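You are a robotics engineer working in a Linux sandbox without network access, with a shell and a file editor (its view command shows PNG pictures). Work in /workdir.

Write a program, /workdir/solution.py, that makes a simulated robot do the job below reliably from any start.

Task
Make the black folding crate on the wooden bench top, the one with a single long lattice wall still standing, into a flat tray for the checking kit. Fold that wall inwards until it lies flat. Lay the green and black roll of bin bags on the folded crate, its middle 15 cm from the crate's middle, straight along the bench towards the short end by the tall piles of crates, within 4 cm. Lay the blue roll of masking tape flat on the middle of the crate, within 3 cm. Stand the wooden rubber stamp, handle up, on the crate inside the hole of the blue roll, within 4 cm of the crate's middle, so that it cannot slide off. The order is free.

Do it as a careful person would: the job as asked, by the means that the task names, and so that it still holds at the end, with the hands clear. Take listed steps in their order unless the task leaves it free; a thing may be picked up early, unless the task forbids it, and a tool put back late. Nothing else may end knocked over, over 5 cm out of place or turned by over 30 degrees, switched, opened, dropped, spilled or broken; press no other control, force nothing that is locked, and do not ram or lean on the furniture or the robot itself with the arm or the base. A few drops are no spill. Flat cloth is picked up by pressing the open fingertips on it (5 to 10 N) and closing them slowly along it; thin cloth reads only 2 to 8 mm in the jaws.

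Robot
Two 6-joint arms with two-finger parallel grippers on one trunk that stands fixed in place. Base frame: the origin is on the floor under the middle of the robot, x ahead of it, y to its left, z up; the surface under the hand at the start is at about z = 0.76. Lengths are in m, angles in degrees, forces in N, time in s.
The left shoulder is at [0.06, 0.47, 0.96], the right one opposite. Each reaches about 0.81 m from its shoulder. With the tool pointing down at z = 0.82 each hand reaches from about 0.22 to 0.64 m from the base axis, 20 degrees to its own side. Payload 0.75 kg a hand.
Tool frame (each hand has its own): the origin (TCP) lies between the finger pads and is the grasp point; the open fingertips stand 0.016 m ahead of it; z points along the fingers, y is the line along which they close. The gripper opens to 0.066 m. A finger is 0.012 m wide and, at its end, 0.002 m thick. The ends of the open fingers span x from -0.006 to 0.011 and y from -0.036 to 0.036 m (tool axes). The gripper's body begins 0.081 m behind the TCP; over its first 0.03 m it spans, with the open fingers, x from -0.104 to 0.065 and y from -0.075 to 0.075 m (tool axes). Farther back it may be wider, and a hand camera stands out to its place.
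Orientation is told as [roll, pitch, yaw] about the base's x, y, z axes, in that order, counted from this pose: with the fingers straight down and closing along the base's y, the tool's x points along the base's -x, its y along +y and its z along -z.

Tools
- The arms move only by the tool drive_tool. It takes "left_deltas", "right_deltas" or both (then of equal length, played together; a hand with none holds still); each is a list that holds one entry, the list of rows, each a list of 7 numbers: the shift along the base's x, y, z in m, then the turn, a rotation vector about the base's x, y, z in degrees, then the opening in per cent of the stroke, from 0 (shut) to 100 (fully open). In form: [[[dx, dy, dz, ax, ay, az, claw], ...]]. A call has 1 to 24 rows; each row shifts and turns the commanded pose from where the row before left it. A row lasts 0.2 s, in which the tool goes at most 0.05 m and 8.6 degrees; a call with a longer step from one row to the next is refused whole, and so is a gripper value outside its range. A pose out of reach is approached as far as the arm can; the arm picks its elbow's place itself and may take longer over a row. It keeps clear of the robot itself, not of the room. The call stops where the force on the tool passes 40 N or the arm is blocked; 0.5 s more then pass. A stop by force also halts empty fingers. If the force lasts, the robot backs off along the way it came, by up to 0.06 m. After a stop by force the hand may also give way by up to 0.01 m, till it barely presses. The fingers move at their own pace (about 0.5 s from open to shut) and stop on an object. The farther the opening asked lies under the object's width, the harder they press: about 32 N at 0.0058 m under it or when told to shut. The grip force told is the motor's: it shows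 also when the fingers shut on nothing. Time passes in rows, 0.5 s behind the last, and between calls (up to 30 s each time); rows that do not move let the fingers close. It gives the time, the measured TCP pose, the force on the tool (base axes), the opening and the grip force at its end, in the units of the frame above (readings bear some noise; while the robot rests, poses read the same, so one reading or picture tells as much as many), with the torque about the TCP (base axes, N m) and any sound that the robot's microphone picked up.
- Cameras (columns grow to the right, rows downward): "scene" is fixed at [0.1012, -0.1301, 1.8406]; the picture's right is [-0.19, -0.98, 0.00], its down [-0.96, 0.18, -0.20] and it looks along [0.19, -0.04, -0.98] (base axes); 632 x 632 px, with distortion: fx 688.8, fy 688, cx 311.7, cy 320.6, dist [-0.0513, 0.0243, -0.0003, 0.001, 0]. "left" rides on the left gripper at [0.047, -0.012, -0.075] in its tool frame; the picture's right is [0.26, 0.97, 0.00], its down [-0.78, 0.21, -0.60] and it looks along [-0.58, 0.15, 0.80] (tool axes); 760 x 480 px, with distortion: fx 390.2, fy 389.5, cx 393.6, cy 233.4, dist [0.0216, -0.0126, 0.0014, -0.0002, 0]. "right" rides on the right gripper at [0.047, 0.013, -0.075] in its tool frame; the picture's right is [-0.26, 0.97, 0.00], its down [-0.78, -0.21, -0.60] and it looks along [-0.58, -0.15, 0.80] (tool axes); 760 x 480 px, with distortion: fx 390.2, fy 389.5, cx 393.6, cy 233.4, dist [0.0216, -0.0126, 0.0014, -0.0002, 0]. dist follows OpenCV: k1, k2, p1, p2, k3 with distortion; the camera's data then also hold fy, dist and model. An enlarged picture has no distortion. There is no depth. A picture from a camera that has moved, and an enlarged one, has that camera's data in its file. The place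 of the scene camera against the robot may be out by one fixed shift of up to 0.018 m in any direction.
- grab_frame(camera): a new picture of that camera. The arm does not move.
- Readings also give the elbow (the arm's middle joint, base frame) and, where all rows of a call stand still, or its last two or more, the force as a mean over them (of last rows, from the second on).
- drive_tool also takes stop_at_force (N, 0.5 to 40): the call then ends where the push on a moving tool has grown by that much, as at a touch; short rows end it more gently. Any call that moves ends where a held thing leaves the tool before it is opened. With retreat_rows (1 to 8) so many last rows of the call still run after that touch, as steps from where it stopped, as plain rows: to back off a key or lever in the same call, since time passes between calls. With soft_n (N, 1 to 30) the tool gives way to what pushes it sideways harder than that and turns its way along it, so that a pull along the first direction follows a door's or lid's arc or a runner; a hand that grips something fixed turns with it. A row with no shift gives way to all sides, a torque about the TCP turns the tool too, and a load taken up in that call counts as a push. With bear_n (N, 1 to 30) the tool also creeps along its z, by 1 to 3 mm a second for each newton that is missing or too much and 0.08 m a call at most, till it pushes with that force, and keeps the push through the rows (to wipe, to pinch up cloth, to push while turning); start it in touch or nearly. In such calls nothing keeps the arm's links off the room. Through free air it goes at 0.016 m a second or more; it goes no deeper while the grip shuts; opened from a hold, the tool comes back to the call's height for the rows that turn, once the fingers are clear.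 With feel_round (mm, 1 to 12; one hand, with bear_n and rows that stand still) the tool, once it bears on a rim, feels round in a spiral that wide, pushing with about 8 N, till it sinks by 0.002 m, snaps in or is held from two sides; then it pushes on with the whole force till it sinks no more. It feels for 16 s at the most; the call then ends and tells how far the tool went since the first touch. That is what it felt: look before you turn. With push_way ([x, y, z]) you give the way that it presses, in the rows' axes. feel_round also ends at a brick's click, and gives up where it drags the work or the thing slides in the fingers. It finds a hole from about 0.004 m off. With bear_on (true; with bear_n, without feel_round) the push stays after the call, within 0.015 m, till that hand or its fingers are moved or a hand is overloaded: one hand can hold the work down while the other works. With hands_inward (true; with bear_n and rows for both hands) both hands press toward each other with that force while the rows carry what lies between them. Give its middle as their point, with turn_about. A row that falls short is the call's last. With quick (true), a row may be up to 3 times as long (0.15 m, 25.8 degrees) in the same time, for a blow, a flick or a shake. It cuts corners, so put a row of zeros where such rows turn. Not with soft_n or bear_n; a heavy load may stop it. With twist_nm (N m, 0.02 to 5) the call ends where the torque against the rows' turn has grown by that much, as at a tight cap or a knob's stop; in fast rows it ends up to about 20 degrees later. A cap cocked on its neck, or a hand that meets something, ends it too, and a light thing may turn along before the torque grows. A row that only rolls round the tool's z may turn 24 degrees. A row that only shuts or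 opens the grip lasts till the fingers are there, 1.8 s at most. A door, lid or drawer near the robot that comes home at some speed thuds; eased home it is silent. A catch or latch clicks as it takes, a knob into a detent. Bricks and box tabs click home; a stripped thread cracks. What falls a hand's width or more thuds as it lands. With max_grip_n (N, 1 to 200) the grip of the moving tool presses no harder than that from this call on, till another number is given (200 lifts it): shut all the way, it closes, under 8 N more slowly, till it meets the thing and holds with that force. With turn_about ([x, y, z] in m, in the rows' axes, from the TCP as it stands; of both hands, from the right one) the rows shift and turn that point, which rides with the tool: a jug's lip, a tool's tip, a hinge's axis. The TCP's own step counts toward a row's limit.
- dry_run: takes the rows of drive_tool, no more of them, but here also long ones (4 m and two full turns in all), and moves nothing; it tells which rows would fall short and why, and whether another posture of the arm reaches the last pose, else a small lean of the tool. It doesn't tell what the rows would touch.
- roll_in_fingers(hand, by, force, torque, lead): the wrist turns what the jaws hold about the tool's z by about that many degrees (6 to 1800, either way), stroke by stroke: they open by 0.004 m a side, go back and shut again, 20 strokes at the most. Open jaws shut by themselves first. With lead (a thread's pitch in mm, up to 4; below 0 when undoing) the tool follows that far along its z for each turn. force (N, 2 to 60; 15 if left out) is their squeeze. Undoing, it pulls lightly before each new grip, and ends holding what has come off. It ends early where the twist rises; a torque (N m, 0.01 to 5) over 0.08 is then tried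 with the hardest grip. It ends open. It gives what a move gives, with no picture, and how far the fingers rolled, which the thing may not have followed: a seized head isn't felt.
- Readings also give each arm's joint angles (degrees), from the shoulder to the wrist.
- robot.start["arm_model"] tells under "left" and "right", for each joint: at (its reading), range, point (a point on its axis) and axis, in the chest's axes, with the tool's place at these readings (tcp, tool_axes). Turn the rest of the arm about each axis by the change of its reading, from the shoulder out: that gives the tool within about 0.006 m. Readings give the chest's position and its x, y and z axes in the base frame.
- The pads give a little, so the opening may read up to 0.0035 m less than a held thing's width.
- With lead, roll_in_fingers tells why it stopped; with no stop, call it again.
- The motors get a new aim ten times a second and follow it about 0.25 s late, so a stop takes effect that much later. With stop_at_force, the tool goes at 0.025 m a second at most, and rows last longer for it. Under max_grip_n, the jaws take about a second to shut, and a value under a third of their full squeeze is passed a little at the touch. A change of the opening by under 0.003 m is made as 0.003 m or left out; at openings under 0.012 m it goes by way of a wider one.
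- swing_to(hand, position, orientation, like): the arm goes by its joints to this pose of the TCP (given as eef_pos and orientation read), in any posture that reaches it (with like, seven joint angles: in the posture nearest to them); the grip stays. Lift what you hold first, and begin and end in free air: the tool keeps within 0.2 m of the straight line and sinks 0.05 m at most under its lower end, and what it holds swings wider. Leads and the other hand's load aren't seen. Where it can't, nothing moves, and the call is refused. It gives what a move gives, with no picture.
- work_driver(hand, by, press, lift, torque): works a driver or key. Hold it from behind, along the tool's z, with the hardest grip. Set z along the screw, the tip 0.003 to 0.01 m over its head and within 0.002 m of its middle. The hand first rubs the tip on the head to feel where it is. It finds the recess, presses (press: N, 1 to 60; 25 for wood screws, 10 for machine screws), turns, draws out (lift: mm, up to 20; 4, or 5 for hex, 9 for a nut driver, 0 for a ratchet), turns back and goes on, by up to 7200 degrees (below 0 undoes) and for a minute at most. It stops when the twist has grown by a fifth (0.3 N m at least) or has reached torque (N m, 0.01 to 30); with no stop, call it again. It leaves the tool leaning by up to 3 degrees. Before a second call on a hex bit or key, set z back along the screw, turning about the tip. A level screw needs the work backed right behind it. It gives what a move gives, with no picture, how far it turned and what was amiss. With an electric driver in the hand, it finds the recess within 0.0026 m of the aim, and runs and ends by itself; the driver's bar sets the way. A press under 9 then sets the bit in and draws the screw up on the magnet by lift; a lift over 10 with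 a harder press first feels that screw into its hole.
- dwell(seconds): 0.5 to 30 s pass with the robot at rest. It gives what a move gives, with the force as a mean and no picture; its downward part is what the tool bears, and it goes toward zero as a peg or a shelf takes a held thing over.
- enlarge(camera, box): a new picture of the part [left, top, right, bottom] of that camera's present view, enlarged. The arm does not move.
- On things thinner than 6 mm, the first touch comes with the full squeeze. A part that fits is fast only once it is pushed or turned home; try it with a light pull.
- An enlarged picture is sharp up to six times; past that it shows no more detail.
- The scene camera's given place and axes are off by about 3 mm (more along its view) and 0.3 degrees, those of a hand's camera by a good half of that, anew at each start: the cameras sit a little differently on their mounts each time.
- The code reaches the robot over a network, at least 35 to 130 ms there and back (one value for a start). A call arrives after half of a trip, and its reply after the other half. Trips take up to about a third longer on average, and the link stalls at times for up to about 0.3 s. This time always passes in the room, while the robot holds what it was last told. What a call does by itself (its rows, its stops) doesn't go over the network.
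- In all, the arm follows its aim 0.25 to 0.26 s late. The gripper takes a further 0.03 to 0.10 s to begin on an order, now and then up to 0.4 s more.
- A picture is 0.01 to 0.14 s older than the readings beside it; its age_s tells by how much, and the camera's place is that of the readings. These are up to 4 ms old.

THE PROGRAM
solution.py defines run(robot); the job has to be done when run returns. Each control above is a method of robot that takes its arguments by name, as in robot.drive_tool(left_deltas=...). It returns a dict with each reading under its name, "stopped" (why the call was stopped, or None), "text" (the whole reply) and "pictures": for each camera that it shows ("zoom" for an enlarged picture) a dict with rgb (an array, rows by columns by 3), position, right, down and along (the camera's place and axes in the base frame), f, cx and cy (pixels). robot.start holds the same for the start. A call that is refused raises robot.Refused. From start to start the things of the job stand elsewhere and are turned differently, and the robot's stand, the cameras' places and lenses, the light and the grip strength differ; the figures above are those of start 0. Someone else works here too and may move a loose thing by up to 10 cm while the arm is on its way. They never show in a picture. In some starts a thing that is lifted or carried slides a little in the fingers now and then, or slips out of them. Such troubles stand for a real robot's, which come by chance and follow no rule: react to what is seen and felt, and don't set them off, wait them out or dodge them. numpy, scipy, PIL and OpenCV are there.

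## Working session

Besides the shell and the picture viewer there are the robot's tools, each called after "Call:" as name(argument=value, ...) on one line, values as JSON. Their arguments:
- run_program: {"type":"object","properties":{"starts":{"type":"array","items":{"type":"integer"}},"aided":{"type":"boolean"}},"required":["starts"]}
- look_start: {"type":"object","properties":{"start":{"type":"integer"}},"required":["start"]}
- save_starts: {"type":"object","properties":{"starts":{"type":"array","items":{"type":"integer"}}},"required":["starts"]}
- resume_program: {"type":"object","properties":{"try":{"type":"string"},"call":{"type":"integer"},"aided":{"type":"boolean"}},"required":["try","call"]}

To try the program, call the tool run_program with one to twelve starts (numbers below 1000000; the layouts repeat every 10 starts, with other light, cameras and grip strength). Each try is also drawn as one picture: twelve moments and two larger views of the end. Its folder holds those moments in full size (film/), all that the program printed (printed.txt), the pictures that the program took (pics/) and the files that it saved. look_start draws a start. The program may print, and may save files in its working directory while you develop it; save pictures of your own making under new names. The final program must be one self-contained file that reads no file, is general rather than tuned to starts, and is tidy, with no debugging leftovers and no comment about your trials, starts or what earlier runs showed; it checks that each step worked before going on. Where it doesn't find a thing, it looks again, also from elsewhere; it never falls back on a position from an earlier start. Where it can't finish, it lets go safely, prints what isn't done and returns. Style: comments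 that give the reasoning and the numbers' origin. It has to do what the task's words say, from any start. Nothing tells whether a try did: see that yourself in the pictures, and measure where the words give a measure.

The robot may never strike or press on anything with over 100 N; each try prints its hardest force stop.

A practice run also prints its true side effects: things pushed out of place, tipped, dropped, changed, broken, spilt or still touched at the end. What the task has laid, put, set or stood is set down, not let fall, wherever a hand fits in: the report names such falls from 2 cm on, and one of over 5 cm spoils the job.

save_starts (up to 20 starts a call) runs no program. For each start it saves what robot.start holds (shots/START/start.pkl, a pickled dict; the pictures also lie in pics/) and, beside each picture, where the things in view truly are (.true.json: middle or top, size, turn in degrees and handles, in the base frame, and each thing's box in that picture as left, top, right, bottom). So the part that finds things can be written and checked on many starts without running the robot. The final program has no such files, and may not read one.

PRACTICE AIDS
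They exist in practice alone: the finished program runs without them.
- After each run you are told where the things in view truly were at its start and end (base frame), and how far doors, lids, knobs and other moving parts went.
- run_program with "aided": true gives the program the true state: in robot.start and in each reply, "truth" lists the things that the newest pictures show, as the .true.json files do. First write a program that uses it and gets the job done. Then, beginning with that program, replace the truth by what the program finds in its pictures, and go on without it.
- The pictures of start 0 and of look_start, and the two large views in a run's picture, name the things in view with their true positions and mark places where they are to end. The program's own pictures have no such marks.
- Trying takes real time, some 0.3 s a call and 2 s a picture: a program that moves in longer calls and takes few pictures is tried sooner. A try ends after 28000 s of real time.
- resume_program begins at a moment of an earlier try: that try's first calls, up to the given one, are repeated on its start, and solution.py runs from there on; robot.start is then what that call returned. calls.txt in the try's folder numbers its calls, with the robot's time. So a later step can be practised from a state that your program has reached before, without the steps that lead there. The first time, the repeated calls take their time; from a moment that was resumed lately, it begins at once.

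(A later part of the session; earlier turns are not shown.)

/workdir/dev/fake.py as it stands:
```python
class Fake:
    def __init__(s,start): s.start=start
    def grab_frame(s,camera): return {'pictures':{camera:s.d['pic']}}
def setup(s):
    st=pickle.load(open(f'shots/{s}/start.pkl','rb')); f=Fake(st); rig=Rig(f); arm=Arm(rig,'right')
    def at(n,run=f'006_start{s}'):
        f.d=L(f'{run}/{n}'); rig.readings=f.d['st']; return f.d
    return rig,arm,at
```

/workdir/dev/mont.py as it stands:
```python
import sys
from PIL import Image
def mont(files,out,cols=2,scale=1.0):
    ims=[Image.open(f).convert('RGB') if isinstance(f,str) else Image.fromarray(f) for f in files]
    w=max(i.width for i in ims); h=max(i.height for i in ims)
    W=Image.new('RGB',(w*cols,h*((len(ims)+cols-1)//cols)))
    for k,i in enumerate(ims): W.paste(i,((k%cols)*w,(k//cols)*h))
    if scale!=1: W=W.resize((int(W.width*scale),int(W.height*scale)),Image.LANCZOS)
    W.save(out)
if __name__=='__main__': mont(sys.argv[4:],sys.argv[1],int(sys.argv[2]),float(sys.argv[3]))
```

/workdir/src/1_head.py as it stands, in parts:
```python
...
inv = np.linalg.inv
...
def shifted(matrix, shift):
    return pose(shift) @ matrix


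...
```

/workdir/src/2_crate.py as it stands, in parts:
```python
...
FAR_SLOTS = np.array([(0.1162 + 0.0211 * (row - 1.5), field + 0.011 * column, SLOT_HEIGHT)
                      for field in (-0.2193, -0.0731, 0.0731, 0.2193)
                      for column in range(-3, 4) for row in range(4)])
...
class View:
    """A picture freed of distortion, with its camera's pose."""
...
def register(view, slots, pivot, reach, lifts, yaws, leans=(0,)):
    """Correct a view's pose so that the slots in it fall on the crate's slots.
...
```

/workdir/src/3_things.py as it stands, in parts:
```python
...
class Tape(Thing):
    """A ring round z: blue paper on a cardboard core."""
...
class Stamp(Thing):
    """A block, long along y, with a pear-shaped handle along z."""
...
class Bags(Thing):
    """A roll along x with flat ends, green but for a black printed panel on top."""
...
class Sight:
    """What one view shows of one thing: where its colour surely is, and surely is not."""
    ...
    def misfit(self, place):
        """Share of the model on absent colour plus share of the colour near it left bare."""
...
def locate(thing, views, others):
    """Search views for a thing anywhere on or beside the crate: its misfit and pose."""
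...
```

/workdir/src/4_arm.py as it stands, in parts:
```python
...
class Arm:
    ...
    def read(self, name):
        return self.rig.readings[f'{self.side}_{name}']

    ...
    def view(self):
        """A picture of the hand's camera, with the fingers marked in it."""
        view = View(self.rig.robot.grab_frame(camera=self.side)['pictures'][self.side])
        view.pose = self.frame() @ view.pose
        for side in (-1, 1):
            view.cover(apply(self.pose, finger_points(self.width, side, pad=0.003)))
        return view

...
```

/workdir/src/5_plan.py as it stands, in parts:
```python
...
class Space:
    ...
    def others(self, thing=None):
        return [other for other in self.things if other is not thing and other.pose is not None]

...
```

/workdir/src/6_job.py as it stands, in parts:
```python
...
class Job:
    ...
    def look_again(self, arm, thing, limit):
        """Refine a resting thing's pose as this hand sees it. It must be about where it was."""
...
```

```bash
cd /workdir && cat > dev/t10.py <<'E'
# fuzz: close looks with the thing's reckoned pose displaced; must not crash, and should notice
exec(open('dev/data.py').read()); exec(open('dev/fake.py').read())
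import warnings, traceback; warnings.simplefilter('error')
from multiprocessing import Pool
def one(a):
    run,f=a; d=pickle.load(open(f,'rb')); rng=np.random.default_rng(int(f[-7:-4]))
    ST=pickle.load(open('shots/%d/start.pkl'%(int(run.split('start')[1])%10),'rb')); fk=Fake(ST); fk.d=d
    j=Job(fk); j.rig.crate=d['crate']; j.rig.readings=d['st']; arm=j.arms[0]; arm.errors=d['errors'][0]; out=[]
    for k,th in enumerate(j.space.things):
        for t,p in zip(j.space.things,d['things']): t.pose=p
        if th.pose is None: continue
        seen=Sight(arm.view(),th,j.space.others(th)).misfit(th.pose)<0.2
        r=rng.uniform(.025,.1); an=rng.uniform(0,6.28); th.pose=shifted(th.pose,(r*np.cos(an),r*np.sin(an),0))
        try: j.look_again(arm,th,0.015); out.append('missed' if seen else 'unseen-accepted')
        except Trouble: out.append('noticed')
        except Exception: out.append(traceback.format_exc()[-400:])
    return out
fs=[]
for run in sorted(glob.glob('runs/018_*')+glob.glob('runs/016_start3[246]')):
    for f in sorted(glob.glob(run+'/p*.pkl'))[::2]:
        if pickle.load(open(f,'rb'))['pic']['position'][2]<1.5: fs.append((run,f))
import collections
with Pool(2) as P: print(len(fs),collections.Counter(sum(P.map(one,fs),[])))
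# blank pictures
d=pickle.load(open(fs[5][1],'rb'))
for val in (0,128,255):
    d['pic']['rgb']=np.full_like(d['pic']['rgb'],val); v=View(d['pic']); v.pose=inv(d['crate'])@v.pose
    print(len(register(v,FAR_SLOTS,0*Z,.03,[0],[0])[0]),[locate(t,[v],[])[0] for t in (Tape(),Stamp(),Bags())])
E
time OMP_NUM_THREADS=1 timeout 560 python3 dev/t10.py
```

```text
110 Counter({'noticed': 330})
0 [1.0, 1.0, 1.0]
0 [1.0, 1.0, 1.0]
0 [1.0, 1.0, 1.0]Exception ignored in: <_io.FileIO name='runs/016_start32/p003.pkl' mode='rb' closefd=True>
Traceback (most recent call last):
  File "/workdir/dev/t10.py", line 21, in <module>
    if pickle.load(open(f,'rb'))['pic']['position'][2]<1.5: fs.append((run,f))
ResourceWarning: unclosed file <_io.BufferedReader name='runs/016_start32/p003.pkl'>
Exception ignored in: <_io.FileIO name='runs/016_start32/p005.pkl' mode='rb' closefd=True>
Traceback (most recent call last):
  File "/workdir/dev/t10.py", line 21, in <module>
    if pickle.load(open(f,'rb'))['pic']['position'][2]<1.5: fs.append((run,f))
ResourceWarning: unclosed file <_io.BufferedReader name='runs/016_start32/p005.pkl'>
Exception ignored in: <_io.FileIO name='runs/016_start32/p010.pkl' mode='rb' closefd=True>
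Traceback (most recent call last):
  File "/workdir/dev/t10.py", line 21, in <module>
    if pickle.load(open(f,'rb'))['pic']['position'][2]<1.5: fs.append((run,f))
ResourceWarning: unclosed file <_io.BufferedReader name='runs/016_start32/p010.pkl'>
Exception ignored in: <_io.FileIO name='runs/016_start32/p017.pkl' mode='rb' closefd=True>
Traceback (most recent call last):
  File "/workdir/dev/t10.py", line 21, in <module>
    if pickle.load(open(f,'rb'))['pic']['position'][2]<1.5: fs.append((run,f))
ResourceWarning: unclosed file <_io.BufferedReader name='runs/016_start32/p017.pkl'>
Exception ignored in: <_io.FileIO name='runs/016_start32/p049.pkl' mode='rb' closefd=True>
Traceback (most recent call last):
  File "/workdir/dev/t10.py", line 21, in <module>
    if pickle.load(open(f,'rb'))['pic']['position'][2]<1.5: fs.append((run,f))
ResourceWarning: unclosed file <_io.BufferedReader name='runs/016_start32/p049.pkl'>
Exception ignored in: <_io.FileIO name='runs/016_start32/p054.pkl' mode='rb' closefd=True>
Traceback (most recent call last):
  File "/workdir/dev/t10.py", line 21, in <module>
    if pickle.load(open(f,'rb'))['pic']['position'][2]<1.5: fs.append((run,f))
ResourceWarning: unclosed file <_io.BufferedReader name='runs/016_start32/p054.pkl'>
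Exception ignored in: <_io.FileIO name='runs/016_start32/p063.pkl' mode='rb' closefd=True>
Traceback (most recent call last):
  File "/workdir/dev/t10.py", line 21, in <module>
    if pickle.load(open(f,'rb'))['pic']['position'][2]<1.5: fs.append((run,f))
ResourceWarning: unclosed file <_io.BufferedReader name='runs/016_start32/p063.pkl'>
Exception ignored in: <_io.FileIO name='runs/016_start32/p070.pkl' mode='rb' closefd=True>
Traceback (most recent call last):
  File "/workdir/dev/t10.py", line 21, in <module>
    if pickle.load(open(f,'rb'))['pic']['position'][2]<1.5: fs.append((run,f))
ResourceWarning: unclosed file <_io.BufferedReader name='runs/016_start32/p070.pkl'>
Exception ignored in: <_io.FileIO name='runs/016_start32/p084.pkl' mode='rb' closefd=True>
Traceback (most recent call last):
  File "/workdir/dev/t10.py", line 21, in <module>
    if pickle.load(open(f,'rb'))['pic']['position'][2]<1.5: fs.append((run,f))
ResourceWarning: unclosed file <_io.BufferedReader name='runs/016_start32/p084.pkl'>
Exception ignored in: <_io.FileIO name='runs/016_start32/p089.pkl' mode='rb' closefd=True>
Traceback (most recent call last):
  File "/workdir/dev/t10.py", line 21, in <module>
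    if pickle.load(open(f,'rb'))['pic']['position'][2]<1.5: fs.append((run,f))
ResourceWarning: unclosed file <_io.BufferedReader name='runs/016_start32/p089.pkl'>
Exception ignored in: <_io.FileIO name='runs/016_start32/p094.pkl' mode='rb' closefd=True>
Traceback (most recent call last):
  File "/workdir/dev/t10.py", line 21, in <module>
    if pickle.load(open(f,'rb'))['pic']['position'][2]<1.5: fs.append((run,f))
ResourceWarning: unclosed file <_io.BufferedReader name='runs/016_start32/p094.pkl'>
Exception ignored in: <_io.FileIO name='runs/016_start32/p103.pkl' mode='rb' closefd=True>
Traceback (most recent call last):
  File "/workdir/dev/t10.py", line 21, in <module>
    if pickle.load(open(f,'rb'))['pic']['position'][2]<1.5: fs.append((run,f))
ResourceWarning: unclosed file <_io.BufferedReader name='runs/016_start32/p103.pkl'>
Exception ignored in: <_io.FileIO name='runs/016_start32/p122.pkl' mode='rb' closefd=True>
Traceback (most recent call last):
  File "/workdir/dev/t10.py", line 21, in <module>
    if pickle.load(open(f,'rb'))['pic']['position'][2]<1.5: fs.append((run,f))
ResourceWarning: unclosed file <_io.BufferedReader name='runs/016_start32/p122.pkl'>
Exception ignored in: <_io.FileIO name='runs/016_start32/p129.pkl' mode='rb' closefd=True>
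Traceback (most recent call last):
  File "/workdir/dev/t10.py", line 21, in <module>
    if pickle.load(open(f,'rb'))['pic']['position'][2]<1.5: fs.append((run,f))
ResourceWarning: unclosed file <_io.BufferedReader name='runs/016_start32/p129.pkl'>
Exception ignored in: <_io.FileIO name='runs/016_start32/p135.pkl' mode='rb' closefd=True>
Traceback (most recent call last):
  File "/workdir/dev/t10.py", line 21, in <module>
    if pickle.load(open(f,'rb'))['pic']['position'][2]<1.5: fs.append((run,f))
ResourceWarning: unclosed file <_io.BufferedReader name='runs/016_start32/p135.pkl'>
Exception ignored in: <_io.FileIO name='runs/016_start32/p151.pkl' mode='rb' closefd=True>
Traceback (most recent call last):
  File "/workdir/dev/t10.py", line 21, in <module>
    if pickle.load(open(f,'rb'))['pic']['position'][2]<1.5: fs.append((run,f))
ResourceWarning: unclosed file <_io.BufferedReader name='runs/016_start32/p151.pkl'>
Exception ignored in: <_io.FileIO name='runs/016_start32/p157.pkl' mode='rb' closefd=True>
Traceback (most recent call last):
  File "/workdir/dev/t10.py", line 21, in <module>
    if pickle.load(open(f,'rb'))['pic']['position'][2]<1.5: fs.append((run,f))
ResourceWarning: unclosed file <_io.BufferedReader name='runs/016_start32/p157.pkl'>
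Exception ignored in: <_io.FileIO name='runs/016_start32/p166.pkl' mode='rb' closefd=True>
Traceback (most recent call last):
  File "/workdir/dev/t10.py", line 21, in <module>
    if pickle.load(open(f,'rb'))['pic']['position'][2]<1.5: fs.append((run,f))
ResourceWarning: unclosed file <_io.BufferedReader name='runs/016_start32/p166.pkl'>
Exception ignored in: <_io.FileIO name='runs/016_start32/p175.pkl' mode='rb' closefd=True>
Traceback (most recent call last):
  File "/workdir/dev/t10.py", line 21, in <module>
    if pickle.load(open(f,'rb'))['pic']['position'][2]<1.5: fs.append((run,f))
ResourceWarning: unclosed file <_io.BufferedReader name='runs/016_start32/p175.pkl'>
Exception ignored in: <_io.FileIO name='runs/016_start32/p188.pkl' mode='rb' closefd=True>
Traceback (most recent call last):
  File "/workdir/dev/t10.py", line 21, in <module>
    if pickle.load(open(f,'rb'))['pic']['position'][2]<1.5: fs.append((run,f))
ResourceWarning: unclosed file <_io.BufferedReader name='runs/016_start32/p188.pkl'>
Exception ignored in: <_io.FileIO name='runs/016_start34/p003.pkl' mode='rb' closefd=True>
Traceback (most recent call last):
  File "/workdir/dev/t10.py", line 21, in <module>
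    if pickle.load(open(f,'rb'))['pic']['position'][2]<1.5: fs.append((run,f))
ResourceWarning: unclosed file <_io.BufferedReader name='runs/016_start34/p003.pkl'>
Exception ignored in: <_io.FileIO name='runs/016_start34/p005.pkl' mode='rb' closefd=True>
Traceback (most recent call last):
  File "/workdir/dev/t10.py", line 21, in <module>
    if pickle.load(open(f,'rb'))['pic']['position'][2]<1.5: fs.append((run,f))
ResourceWarning: unclosed file <_io.BufferedReader name='runs/016_start34/p005.pkl'>
Exception ignored in: <_io.FileIO name='runs/016_start34/p009.pkl' mode='rb' closefd=True>
Traceback (most recent call last):
  File "/workdir/dev/t10.py", line 21, in <module>
    if pickle.load(open(f,'rb'))['pic']['position'][2]<1.5: fs.append((run,f))
ResourceWarning: unclosed file <_io.BufferedReader name='runs/016_start34/p009.pkl'>
Exception ignored in: <_io.FileIO name='runs/016_start34/p015.pkl' mode='rb' closefd=True>
Traceback (most recent call last):
  File "/workdir/dev/t10.py", line 21, in <module>
    if pickle.load(open(f,'rb'))['pic']['position'][2]<1.5: fs.append((run,f))
ResourceWarning: unclosed file <_io.BufferedReader name='runs/016_start34/p015.pkl'>
Exception ignored in: <_io.FileIO name='runs/016_start34/p040.pkl' mode='rb' closefd=True>
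Traceback (most recent call last):
  File "/workdir/dev/t10.py", line 21, in <module>
    if pickle.load(open(f,'rb'))['pic']['position'][2]<1.5: fs.append((run,f))
ResourceWarning: unclosed file <_io.BufferedReader name='runs/016_start34/p040.pkl'>
Exception ignored in: <_io.FileIO name='runs/016_start34/p045.pkl' mode='rb' closefd=True>
Traceback (most recent call last):
  File "/workdir/dev/t10.py", line 21, in <module>
    if pickle.load(open(f,'rb'))['pic']['position'][2]<1.5: fs.append((run,f))
ResourceWarning: unclosed file <_io.BufferedReader name='runs/016_start34/p045.pkl'>
Exception ignored in: <_io.FileIO name='runs/016_start34/p049.pkl' mode='rb' closefd=True>
Traceback (most recent call last):
  File "/workdir/dev/t10.py", line 21, in <module>
    if pickle.load(open(f,'rb'))['pic']['position'][2]<1.5: fs.append((run,f))
ResourceWarning: unclosed file <_io.BufferedReader name='runs/016_start34/p049.pkl'>
Exception ignored in: <_io.FileIO name='runs/016_start34/p056.pkl' mode='rb' closefd=True>
Traceback (most recent call last):
  File "/workdir/dev/t10.py", line 21, in <module>
    if pickle.load(open(f,'rb'))['pic']['position'][2]<1.5: fs.append((run,f))
ResourceWarning: unclosed file <_io.BufferedReader name='runs/016_start34/p056.pkl'>
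Exception ignored in: <_io.FileIO name='runs/016_start34/p069.pkl' mode='rb' closefd=True>
Traceback (most recent call last):
  File "/workdir/dev/t10.py", line 21, in <module>
    if pickle.load(open(f,'rb'))['pic']['position'][2]<1.5: fs.append((run,f))
ResourceWarning: unclosed file <_io.BufferedReader name='runs/016_start34/p069.pkl'>
Exception ignored in: <_io.FileIO name='runs/016_start34/p073.pkl' mode='rb' closefd=True>
Traceback (most recent call last):
  File "/workdir/dev/t10.py", line 21, in <module>
    if pickle.load(open(f,'rb'))['pic']['position'][2]<1.5: fs.append((run,f))
ResourceWarning: unclosed file <_io.BufferedReader name='runs/016_start34/p073.pkl'>
Exception ignored in: <_io.FileIO name='runs/016_start34/p083.pkl' mode='rb' closefd=True>
Traceback (most recent call last):
  File "/workdir/dev/t10.py", line 21, in <module>
    if pickle.load(open(f,'rb'))['pic']['position'][2]<1.5: fs.append((run,f))
ResourceWarning: unclosed file <_io.BufferedReader name='runs/016_start34/p083.pkl'>
Exception ignored in: <_io.FileIO name='runs/016_start34/p094.pkl' mode='rb' closefd=True>
Traceback (most recent call last):
  File "/workdir/dev/t10.py", line 21, in <module>
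    if pickle.load(open(f,'rb'))['pic']['position'][2]<1.5: fs.append((run,f))
ResourceWarning: unclosed file <_io.BufferedReader name='runs/016_start34/p094.pkl'>
Exception ignored in: <_io.FileIO name='runs/016_start34/p099.pkl' mode='rb' closefd=True>
Traceback (most recent call last):
  File "/workdir/dev/t10.py", line 21, in <module>
    if pickle.load(open(f,'rb'))['pic']['position'][2]<1.5: fs.append((run,f))
ResourceWarning: unclosed file <_io.BufferedReader name='runs/016_start34/p099.pkl'>
Exception ignored in: <_io.FileIO name='runs/016_start34/p108.pkl' mode='rb' closefd=True>
Traceback (most recent call last):
  File "/workdir/dev/t10.py", line 21, in <module>
    if pickle.load(open(f,'rb'))['pic']['position'][2]<1.5: fs.append((run,f))
ResourceWarning: unclosed file <_io.BufferedReader name='runs/016_start34/p108.pkl'>
Exception ignored in: <_io.FileIO name='runs/016_start34/p121.pkl' mode='rb' closefd=True>
Traceback (most recent call last):
  File "/workdir/dev/t10.py", line 21, in <module>
    if pickle.load(open(f,'rb'))['pic']['position'][2]<1.5: fs.append((run,f))
ResourceWarning: unclosed file <_io.BufferedReader name='runs/016_start34/p121.pkl'>
Exception ignored in: <_io.FileIO name='runs/016_start34/p125.pkl' mode='rb' closefd=True>
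Traceback (most recent call last):
  File "/workdir/dev/t10.py", line 21, in <module>
    if pickle.load(open(f,'rb'))['pic']['position'][2]<1.5: fs.append((run,f))
ResourceWarning: unclosed file <_io.BufferedReader name='runs/016_start34/p125.pkl'>
Exception ignored in: <_io.FileIO name='runs/016_start34/p131.pkl' mode='rb' closefd=True>
Traceback (most recent call last):
  File "/workdir/dev/t10.py", line 21, in <module>
    if pickle.load(open(f,'rb'))['pic']['position'][2]<1.5: fs.append((run,f))
ResourceWarning: unclosed file <_io.BufferedReader name='runs/016_start34/p131.pkl'>
Exception ignored in: <_io.FileIO name='runs/016_start34/p142.pkl' mode='rb' closefd=True>
Traceback (most recent call last):
  File "/workdir/dev/t10.py", line 21, in <module>
    if pickle.load(open(f,'rb'))['pic']['position'][2]<1.5: fs.append((run,f))
ResourceWarning: unclosed file <_io.BufferedReader name='runs/016_start34/p142.pkl'>
Exception ignored in: <_io.FileIO name='runs/016_start34/p148.pkl' mode='rb' closefd=True>
Traceback (most recent call last):
  File "/workdir/dev/t10.py", line 21, in <module>
    if pickle.load(open(f,'rb'))['pic']['position'][2]<1.5: fs.append((run,f))
ResourceWarning: unclosed file <_io.BufferedReader name='runs/016_start34/p148.pkl'>
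Exception ignored in: <_io.FileIO name='runs/016_start34/p151.pkl' mode='rb' closefd=True>
Traceback (most recent call last):
  File "/workdir/dev/t10.py", line 21, in <module>
    if pickle.load(open(f,'rb'))['pic']['position'][2]<1.5: fs.append((run,f))
ResourceWarning: unclosed file <_io.BufferedReader name='runs/016_start34/p151.pkl'>
Exception ignored in: <_io.FileIO name='runs/016_start34/p164.pkl' mode='rb' closefd=True>
Traceback (most recent call last):
  File "/workdir/dev/t10.py", line 21, in <module>
    if pickle.load(open(f,'rb'))['pic']['position'][2]<1.5: fs.append((run,f))
ResourceWarning: unclosed file <_io.BufferedReader name='runs/016_start34/p164.pkl'>
Exception ignored in: <_io.FileIO name='runs/016_start36/p003.pkl' mode='rb' closefd=True>
Traceback (most recent call last):
  File "/workdir/dev/t10.py", line 21, in <module>
    if pickle.load(open(f,'rb'))['pic']['position'][2]<1.5: fs.append((run,f))
ResourceWarning: unclosed file <_io.BufferedReader name='runs/016_start36/p003.pkl'>
Exception ignored in: <_io.FileIO name='runs/016_start36/p005.pkl' mode='rb' closefd=True>
Traceback (most recent call last):
  File "/workdir/dev/t10.py", line 21, in <module>
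    if pickle.load(open(f,'rb'))['pic']['position'][2]<1.5: fs.append((run,f))
ResourceWarning: unclosed file <_io.BufferedReader name='runs/016_start36/p005.pkl'>
Exception ignored in: <_io.FileIO name='runs/016_start36/p009.pkl' mode='rb' closefd=True>
Traceback (most recent call last):
  File "/workdir/dev/t10.py", line 21, in <module>
    if pickle.load(open(f,'rb'))['pic']['position'][2]<1.5: fs.append((run,f))
ResourceWarning: unclosed file <_io.BufferedReader name='runs/016_start36/p009.pkl'>
< truncated lines 221-1598 >
...0.py", line 7, in one
    ST=pickle.load(open('shots/%d/start.pkl'%(int(run.split('start')[1])%10),'rb')); fk=Fake(ST); fk.d=d
ResourceWarning: unclosed file <_io.BufferedReader name='shots/7/start.pkl'>
Exception ignored in: <_io.FileIO name='runs/018_start31/p178.pkl' mode='rb' closefd=True>
Traceback (most recent call last):
  File "/workdir/dev/t10.py", line 6, in one
    run,f=a; d=pickle.load(open(f,'rb')); rng=np.random.default_rng(int(f[-7:-4]))
ResourceWarning: unclosed file <_io.BufferedReader name='runs/018_start31/p178.pkl'>
Exception ignored in: <_io.FileIO name='shots/1/start.pkl' mode='rb' closefd=True>
Traceback (most recent call last):
  File "/workdir/dev/t10.py", line 7, in one
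    ST=pickle.load(open('shots/%d/start.pkl'%(int(run.split('start')[1])%10),'rb')); fk=Fake(ST); fk.d=d
ResourceWarning: unclosed file <_io.BufferedReader name='shots/1/start.pkl'>
Exception ignored in: <_io.FileIO name='runs/018_start47/p123.pkl' mode='rb' closefd=True>
Traceback (most recent call last):
  File "/workdir/dev/t10.py", line 6, in one
    run,f=a; d=pickle.load(open(f,'rb')); rng=np.random.default_rng(int(f[-7:-4]))
ResourceWarning: unclosed file <_io.BufferedReader name='runs/018_start47/p123.pkl'>
Exception ignored in: <_io.FileIO name='shots/7/start.pkl' mode='rb' closefd=True>
Traceback (most recent call last):
  File "/workdir/dev/t10.py", line 7, in one
    ST=pickle.load(open('shots/%d/start.pkl'%(int(run.split('start')[1])%10),'rb')); fk=Fake(ST); fk.d=d
ResourceWarning: unclosed file <_io.BufferedReader name='shots/7/start.pkl'>
Exception ignored in: <_io.FileIO name='runs/018_start31/p184.pkl' mode='rb' closefd=True>
Traceback (most recent call last):
  File "/workdir/dev/t10.py", line 6, in one
    run,f=a; d=pickle.load(open(f,'rb')); rng=np.random.default_rng(int(f[-7:-4]))
ResourceWarning: unclosed file <_io.BufferedReader name='runs/018_start31/p184.pkl'>
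Exception ignored in: <_io.FileIO name='shots/1/start.pkl' mode='rb' closefd=True>
Traceback (most recent call last):
  File "/workdir/dev/t10.py", line 7, in one
    ST=pickle.load(open('shots/%d/start.pkl'%(int(run.split('start')[1])%10),'rb')); fk=Fake(ST); fk.d=d
ResourceWarning: unclosed file <_io.BufferedReader name='shots/1/start.pkl'>
Exception ignored in: <_io.FileIO name='runs/018_start47/p137.pkl' mode='rb' closefd=True>
Traceback (most recent call last):
  File "/workdir/dev/t10.py", line 6, in one
    run,f=a; d=pickle.load(open(f,'rb')); rng=np.random.default_rng(int(f[-7:-4]))
ResourceWarning: unclosed file <_io.BufferedReader name='runs/018_start47/p137.pkl'>
Exception ignored in: <_io.FileIO name='shots/7/start.pkl' mode='rb' closefd=True>
Traceback (most recent call last):
  File "/workdir/dev/t10.py", line 7, in one
    ST=pickle.load(open('shots/%d/start.pkl'%(int(run.split('start')[1])%10),'rb')); fk=Fake(ST); fk.d=d
ResourceWarning: unclosed file <_io.BufferedReader name='shots/7/start.pkl'>
Exception ignored in: <_io.FileIO name='runs/018_start31/p191.pkl' mode='rb' closefd=True>
Traceback (most recent call last):
  File "/workdir/dev/t10.py", line 6, in one
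    run,f=a; d=pickle.load(open(f,'rb')); rng=np.random.default_rng(int(f[-7:-4]))
ResourceWarning: unclosed file <_io.BufferedReader name='runs/018_start31/p191.pkl'>
Exception ignored in: <_io.FileIO name='shots/1/start.pkl' mode='rb' closefd=True>
Traceback (most recent call last):
  File "/workdir/dev/t10.py", line 7, in one
    ST=pickle.load(open('shots/%d/start.pkl'%(int(run.split('start')[1])%10),'rb')); fk=Fake(ST); fk.d=d
ResourceWarning: unclosed file <_io.BufferedReader name='shots/1/start.pkl'>
Exception ignored in: <_io.FileIO name='runs/018_start47/p141.pkl' mode='rb' closefd=True>
Traceback (most recent call last):
  File "/workdir/dev/t10.py", line 6, in one
    run,f=a; d=pickle.load(open(f,'rb')); rng=np.random.default_rng(int(f[-7:-4]))
ResourceWarning: unclosed file <_io.BufferedReader name='runs/018_start47/p141.pkl'>
Exception ignored in: <_io.FileIO name='shots/7/start.pkl' mode='rb' closefd=True>
Traceback (most recent call last):
  File "/workdir/dev/t10.py", line 7, in one
    ST=pickle.load(open('shots/%d/start.pkl'%(int(run.split('start')[1])%10),'rb')); fk=Fake(ST); fk.d=d
ResourceWarning: unclosed file <_io.BufferedReader name='shots/7/start.pkl'>
Exception ignored in: <_io.FileIO name='runs/018_start47/p006.pkl' mode='rb' closefd=True>
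Traceback (most recent call last):
  File "/workdir/dev/t10.py", line 6, in one
    run,f=a; d=pickle.load(open(f,'rb')); rng=np.random.default_rng(int(f[-7:-4]))
ResourceWarning: unclosed file <_io.BufferedReader name='runs/018_start47/p006.pkl'>
Exception ignored in: <_io.FileIO name='shots/7/start.pkl' mode='rb' closefd=True>
Traceback (most recent call last):
  File "/workdir/dev/t10.py", line 7, in one
    ST=pickle.load(open('shots/%d/start.pkl'%(int(run.split('start')[1])%10),'rb')); fk=Fake(ST); fk.d=d
ResourceWarning: unclosed file <_io.BufferedReader name='shots/7/start.pkl'>
Exception ignored in: <_io.FileIO name='runs/018_start47/p150.pkl' mode='rb' closefd=True>
Traceback (most recent call last):
  File "/workdir/dev/t10.py", line 6, in one
    run,f=a; d=pickle.load(open(f,'rb')); rng=np.random.default_rng(int(f[-7:-4]))
ResourceWarning: unclosed file <_io.BufferedReader name='runs/018_start47/p150.pkl'>
Exception ignored in: <_io.FileIO name='shots/7/start.pkl' mode='rb' closefd=True>
Traceback (most recent call last):
  File "/workdir/dev/t10.py", line 7, in one
    ST=pickle.load(open('shots/%d/start.pkl'%(int(run.split('start')[1])%10),'rb')); fk=Fake(ST); fk.d=d
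ResourceWarning: unclosed file <_io.BufferedReader name='shots/7/start.pkl'>
Exception ignored in: <_io.FileIO name='runs/018_start47/p155.pkl' mode='rb' closefd=True>
Traceback (most recent call last):
  File "/workdir/dev/t10.py", line 6, in one
    run,f=a; d=pickle.load(open(f,'rb')); rng=np.random.default_rng(int(f[-7:-4]))
ResourceWarning: unclosed file <_io.BufferedReader name='runs/018_start47/p155.pkl'>
Exception ignored in: <_io.FileIO name='shots/7/start.pkl' mode='rb' closefd=True>
Traceback (most recent call last):
  File "/workdir/dev/t10.py", line 7, in one
    ST=pickle.load(open('shots/%d/start.pkl'%(int(run.split('start')[1])%10),'rb')); fk=Fake(ST); fk.d=d
ResourceWarning: unclosed file <_io.BufferedReader name='shots/7/start.pkl'>
Exception ignored in: <_io.FileIO name='runs/018_start47/p010.pkl' mode='rb' closefd=True>
Traceback (most recent call last):
  File "/workdir/dev/t10.py", line 6, in one
    run,f=a; d=pickle.load(open(f,'rb')); rng=np.random.default_rng(int(f[-7:-4]))
ResourceWarning: unclosed file <_io.BufferedReader name='runs/018_start47/p010.pkl'>
Exception ignored in: <_io.FileIO name='shots/7/start.pkl' mode='rb' closefd=True>
Traceback (most recent call last):
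  File "/workdir/dev/t10.py", line 7, in one
    ST=pickle.load(open('shots/%d/start.pkl'%(int(run.split('start')[1])%10),'rb')); fk=Fake(ST); fk.d=d
ResourceWarning: unclosed file <_io.BufferedReader name='shots/7/start.pkl'>
Exception ignored in: <_io.FileIO name='runs/018_start47/p172.pkl' mode='rb' closefd=True>
Traceback (most recent call last):
  File "/workdir/dev/t10.py", line 6, in one
    run,f=a; d=pickle.load(open(f,'rb')); rng=np.random.default_rng(int(f[-7:-4]))
ResourceWarning: unclosed file <_io.BufferedReader name='runs/018_start47/p172.pkl'>
Exception ignored in: <_io.FileIO name='shots/7/start.pkl' mode='rb' closefd=True>
Traceback (most recent call last):
  File "/workdir/dev/t10.py", line 7, in one
    ST=pickle.load(open('shots/%d/start.pkl'%(int(run.split('start')[1])%10),'rb')); fk=Fake(ST); fk.d=d
ResourceWarning: unclosed file <_io.BufferedReader name='shots/7/start.pkl'>
Exception ignored in: <_io.FileIO name='runs/018_start47/p016.pkl' mode='rb' closefd=True>
Traceback (most recent call last):
  File "/workdir/dev/t10.py", line 6, in one
    run,f=a; d=pickle.load(open(f,'rb')); rng=np.random.default_rng(int(f[-7:-4]))
ResourceWarning: unclosed file <_io.BufferedReader name='runs/018_start47/p016.pkl'>
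Exception ignored in: <_io.FileIO name='shots/7/start.pkl' mode='rb' closefd=True>
Traceback (most recent call last):
  File "/workdir/dev/t10.py", line 7, in one
    ST=pickle.load(open('shots/%d/start.pkl'%(int(run.split('start')[1])%10),'rb')); fk=Fake(ST); fk.d=d
ResourceWarning: unclosed file <_io.BufferedReader name='shots/7/start.pkl'>
Exception ignored in: <_io.FileIO name='runs/018_start47/p176.pkl' mode='rb' closefd=True>
Traceback (most recent call last):
  File "/workdir/dev/t10.py", line 6, in one
    run,f=a; d=pickle.load(open(f,'rb')); rng=np.random.default_rng(int(f[-7:-4]))
ResourceWarning: unclosed file <_io.BufferedReader name='runs/018_start47/p176.pkl'>
Exception ignored in: <_io.FileIO name='shots/7/start.pkl' mode='rb' closefd=True>
Traceback (most recent call last):
  File "/workdir/dev/t10.py", line 7, in one
    ST=pickle.load(open('shots/%d/start.pkl'%(int(run.split('start')[1])%10),'rb')); fk=Fake(ST); fk.d=d
ResourceWarning: unclosed file <_io.BufferedReader name='shots/7/start.pkl'>
Exception ignored in: <_io.FileIO name='runs/018_start47/p048.pkl' mode='rb' closefd=True>
Traceback (most recent call last):
  File "/workdir/dev/t10.py", line 6, in one
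    run,f=a; d=pickle.load(open(f,'rb')); rng=np.random.default_rng(int(f[-7:-4]))
ResourceWarning: unclosed file <_io.BufferedReader name='runs/018_start47/p048.pkl'>
Exception ignored in: <_io.FileIO name='shots/7/start.pkl' mode='rb' closefd=True>
Traceback (most recent call last):
  File "/workdir/dev/t10.py", line 7, in one
    ST=pickle.load(open('shots/%d/start.pkl'%(int(run.split('start')[1])%10),'rb')); fk=Fake(ST); fk.d=d
ResourceWarning: unclosed file <_io.BufferedReader name='shots/7/start.pkl'>
Exception ignored in: <_io.FileIO name='runs/018_start47/p182.pkl' mode='rb' closefd=True>
Traceback (most recent call last):
  File "/workdir/dev/t10.py", line 6, in one
    run,f=a; d=pickle.load(open(f,'rb')); rng=np.random.default_rng(int(f[-7:-4]))
ResourceWarning: unclosed file <_io.BufferedReader name='runs/018_start47/p182.pkl'>
Exception ignored in: <_io.FileIO name='shots/7/start.pkl' mode='rb' closefd=True>
Traceback (most recent call last):
  File "/workdir/dev/t10.py", line 7, in one
    ST=pickle.load(open('shots/%d/start.pkl'%(int(run.split('start')[1])%10),'rb')); fk=Fake(ST); fk.d=d
ResourceWarning: unclosed file <_io.BufferedReader name='shots/7/start.pkl'>
Exception ignored in: <_io.FileIO name='runs/018_start47/p059.pkl' mode='rb' closefd=True>
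Traceback (most recent call last):
  File "/workdir/dev/t10.py", line 6, in one
    run,f=a; d=pickle.load(open(f,'rb')); rng=np.random.default_rng(int(f[-7:-4]))
ResourceWarning: unclosed file <_io.BufferedReader name='runs/018_start47/p059.pkl'>
Exception ignored in: <_io.FileIO name='shots/7/start.pkl' mode='rb' closefd=True>
Traceback (most recent call last):
  File "/workdir/dev/t10.py", line 7, in one
    ST=pickle.load(open('shots/%d/start.pkl'%(int(run.split('start')[1])%10),'rb')); fk=Fake(ST); fk.d=d
ResourceWarning: unclosed file <_io.BufferedReader name='shots/7/start.pkl'>
Exception ignored in: <_io.FileIO name='runs/018_start47/p188.pkl' mode='rb' closefd=True>
Traceback (most recent call last):
  File "/workdir/dev/t10.py", line 6, in one
    run,f=a; d=pickle.load(open(f,'rb')); rng=np.random.default_rng(int(f[-7:-4]))
ResourceWarning: unclosed file <_io.BufferedReader name='runs/018_start47/p188.pkl'>
Exception ignored in: <_io.FileIO name='shots/7/start.pkl' mode='rb' closefd=True>
Traceback (most recent call last):
  File "/workdir/dev/t10.py", line 7, in one
    ST=pickle.load(open('shots/%d/start.pkl'%(int(run.split('start')[1])%10),'rb')); fk=Fake(ST); fk.d=d
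ResourceWarning: unclosed file <_io.BufferedReader name='shots/7/start.pkl'>
Exception ignored in: <_io.FileIO name='runs/018_start47/p065.pkl' mode='rb' closefd=True>
Traceback (most recent call last):
  File "/workdir/dev/t10.py", line 6, in one
    run,f=a; d=pickle.load(open(f,'rb')); rng=np.random.default_rng(int(f[-7:-4]))
ResourceWarning: unclosed file <_io.BufferedReader name='runs/018_start47/p065.pkl'>
Exception ignored in: <_io.FileIO name='shots/7/start.pkl' mode='rb' closefd=True>
Traceback (most recent call last):
  File "/workdir/dev/t10.py", line 7, in one
    ST=pickle.load(open('shots/%d/start.pkl'%(int(run.split('start')[1])%10),'rb')); fk=Fake(ST); fk.d=d
ResourceWarning: unclosed file <_io.BufferedReader name='shots/7/start.pkl'>
Exception ignored in: <_io.FileIO name='runs/018_start47/p194.pkl' mode='rb' closefd=True>
Traceback (most recent call last):
  File "/workdir/dev/t10.py", line 6, in one
    run,f=a; d=pickle.load(open(f,'rb')); rng=np.random.default_rng(int(f[-7:-4]))
ResourceWarning: unclosed file <_io.BufferedReader name='runs/018_start47/p194.pkl'>
Exception ignored in: <_io.FileIO name='shots/7/start.pkl' mode='rb' closefd=True>
Traceback (most recent call last):
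  File "/workdir/dev/t10.py", line 7, in one
    ST=pickle.load(open('shots/%d/start.pkl'%(int(run.split('start')[1])%10),'rb')); fk=Fake(ST); fk.d=d
ResourceWarning: unclosed file <_io.BufferedReader name='shots/7/start.pkl'>
Exception ignored in: <_io.FileIO name='runs/018_start47/p082.pkl' mode='rb' closefd=True>
Traceback (most recent call last):
  File "/workdir/dev/t10.py", line 6, in one
    run,f=a; d=pickle.load(open(f,'rb')); rng=np.random.default_rng(int(f[-7:-4]))
ResourceWarning: unclosed file <_io.BufferedReader name='runs/018_start47/p082.pkl'>
Exception ignored in: <_io.FileIO name='shots/7/start.pkl' mode='rb' closefd=True>
Traceback (most recent call last):
  File "/workdir/dev/t10.py", line 7, in one
    ST=pickle.load(open('shots/%d/start.pkl'%(int(run.split('start')[1])%10),'rb')); fk=Fake(ST); fk.d=d
ResourceWarning: unclosed file <_io.BufferedReader name='shots/7/start.pkl'>
Exception ignored in: <_io.FileIO name='runs/018_start47/p086.pkl' mode='rb' closefd=True>
Traceback (most recent call last):
  File "/workdir/dev/t10.py", line 6, in one
    run,f=a; d=pickle.load(open(f,'rb')); rng=np.random.default_rng(int(f[-7:-4]))
ResourceWarning: unclosed file <_io.BufferedReader name='runs/018_start47/p086.pkl'>
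Exception ignored in: <_io.FileIO name='shots/7/start.pkl' mode='rb' closefd=True>
Traceback (most recent call last):
  File "/workdir/dev/t10.py", line 7, in one
    ST=pickle.load(open('shots/%d/start.pkl'%(int(run.split('start')[1])%10),'rb')); fk=Fake(ST); fk.d=d
ResourceWarning: unclosed file <_io.BufferedReader name='shots/7/start.pkl'>
Exception ignored in: <_io.FileIO name='runs/016_start32/p070.pkl' mode='rb' closefd=True>
Traceback (most recent call last):
  File "/workdir/dev/t10.py", line 25, in <module>
    d=pickle.load(open(fs[5][1],'rb'))
ResourceWarning: unclosed file <_io.BufferedReader name='runs/016_start32/p070.pkl'>

real	1m4.647s
user	1m56.655s
sys	0m7.900s
```

```bash
cd /workdir && sh dev/build.sh clean && wc solution.py && cat dev/build.sh && python -m pyflakes solution.py
```

```text
 1401  8668 69929 solution.py
#!/bin/sh
cd /workdir; cat src/[0-9]_*.py > solution.py
[ "$1" = clean ] || cat dev/hook.py >> solution.py
python3 -m py_compile solution.py
python3.13: No module named pyflakes
```

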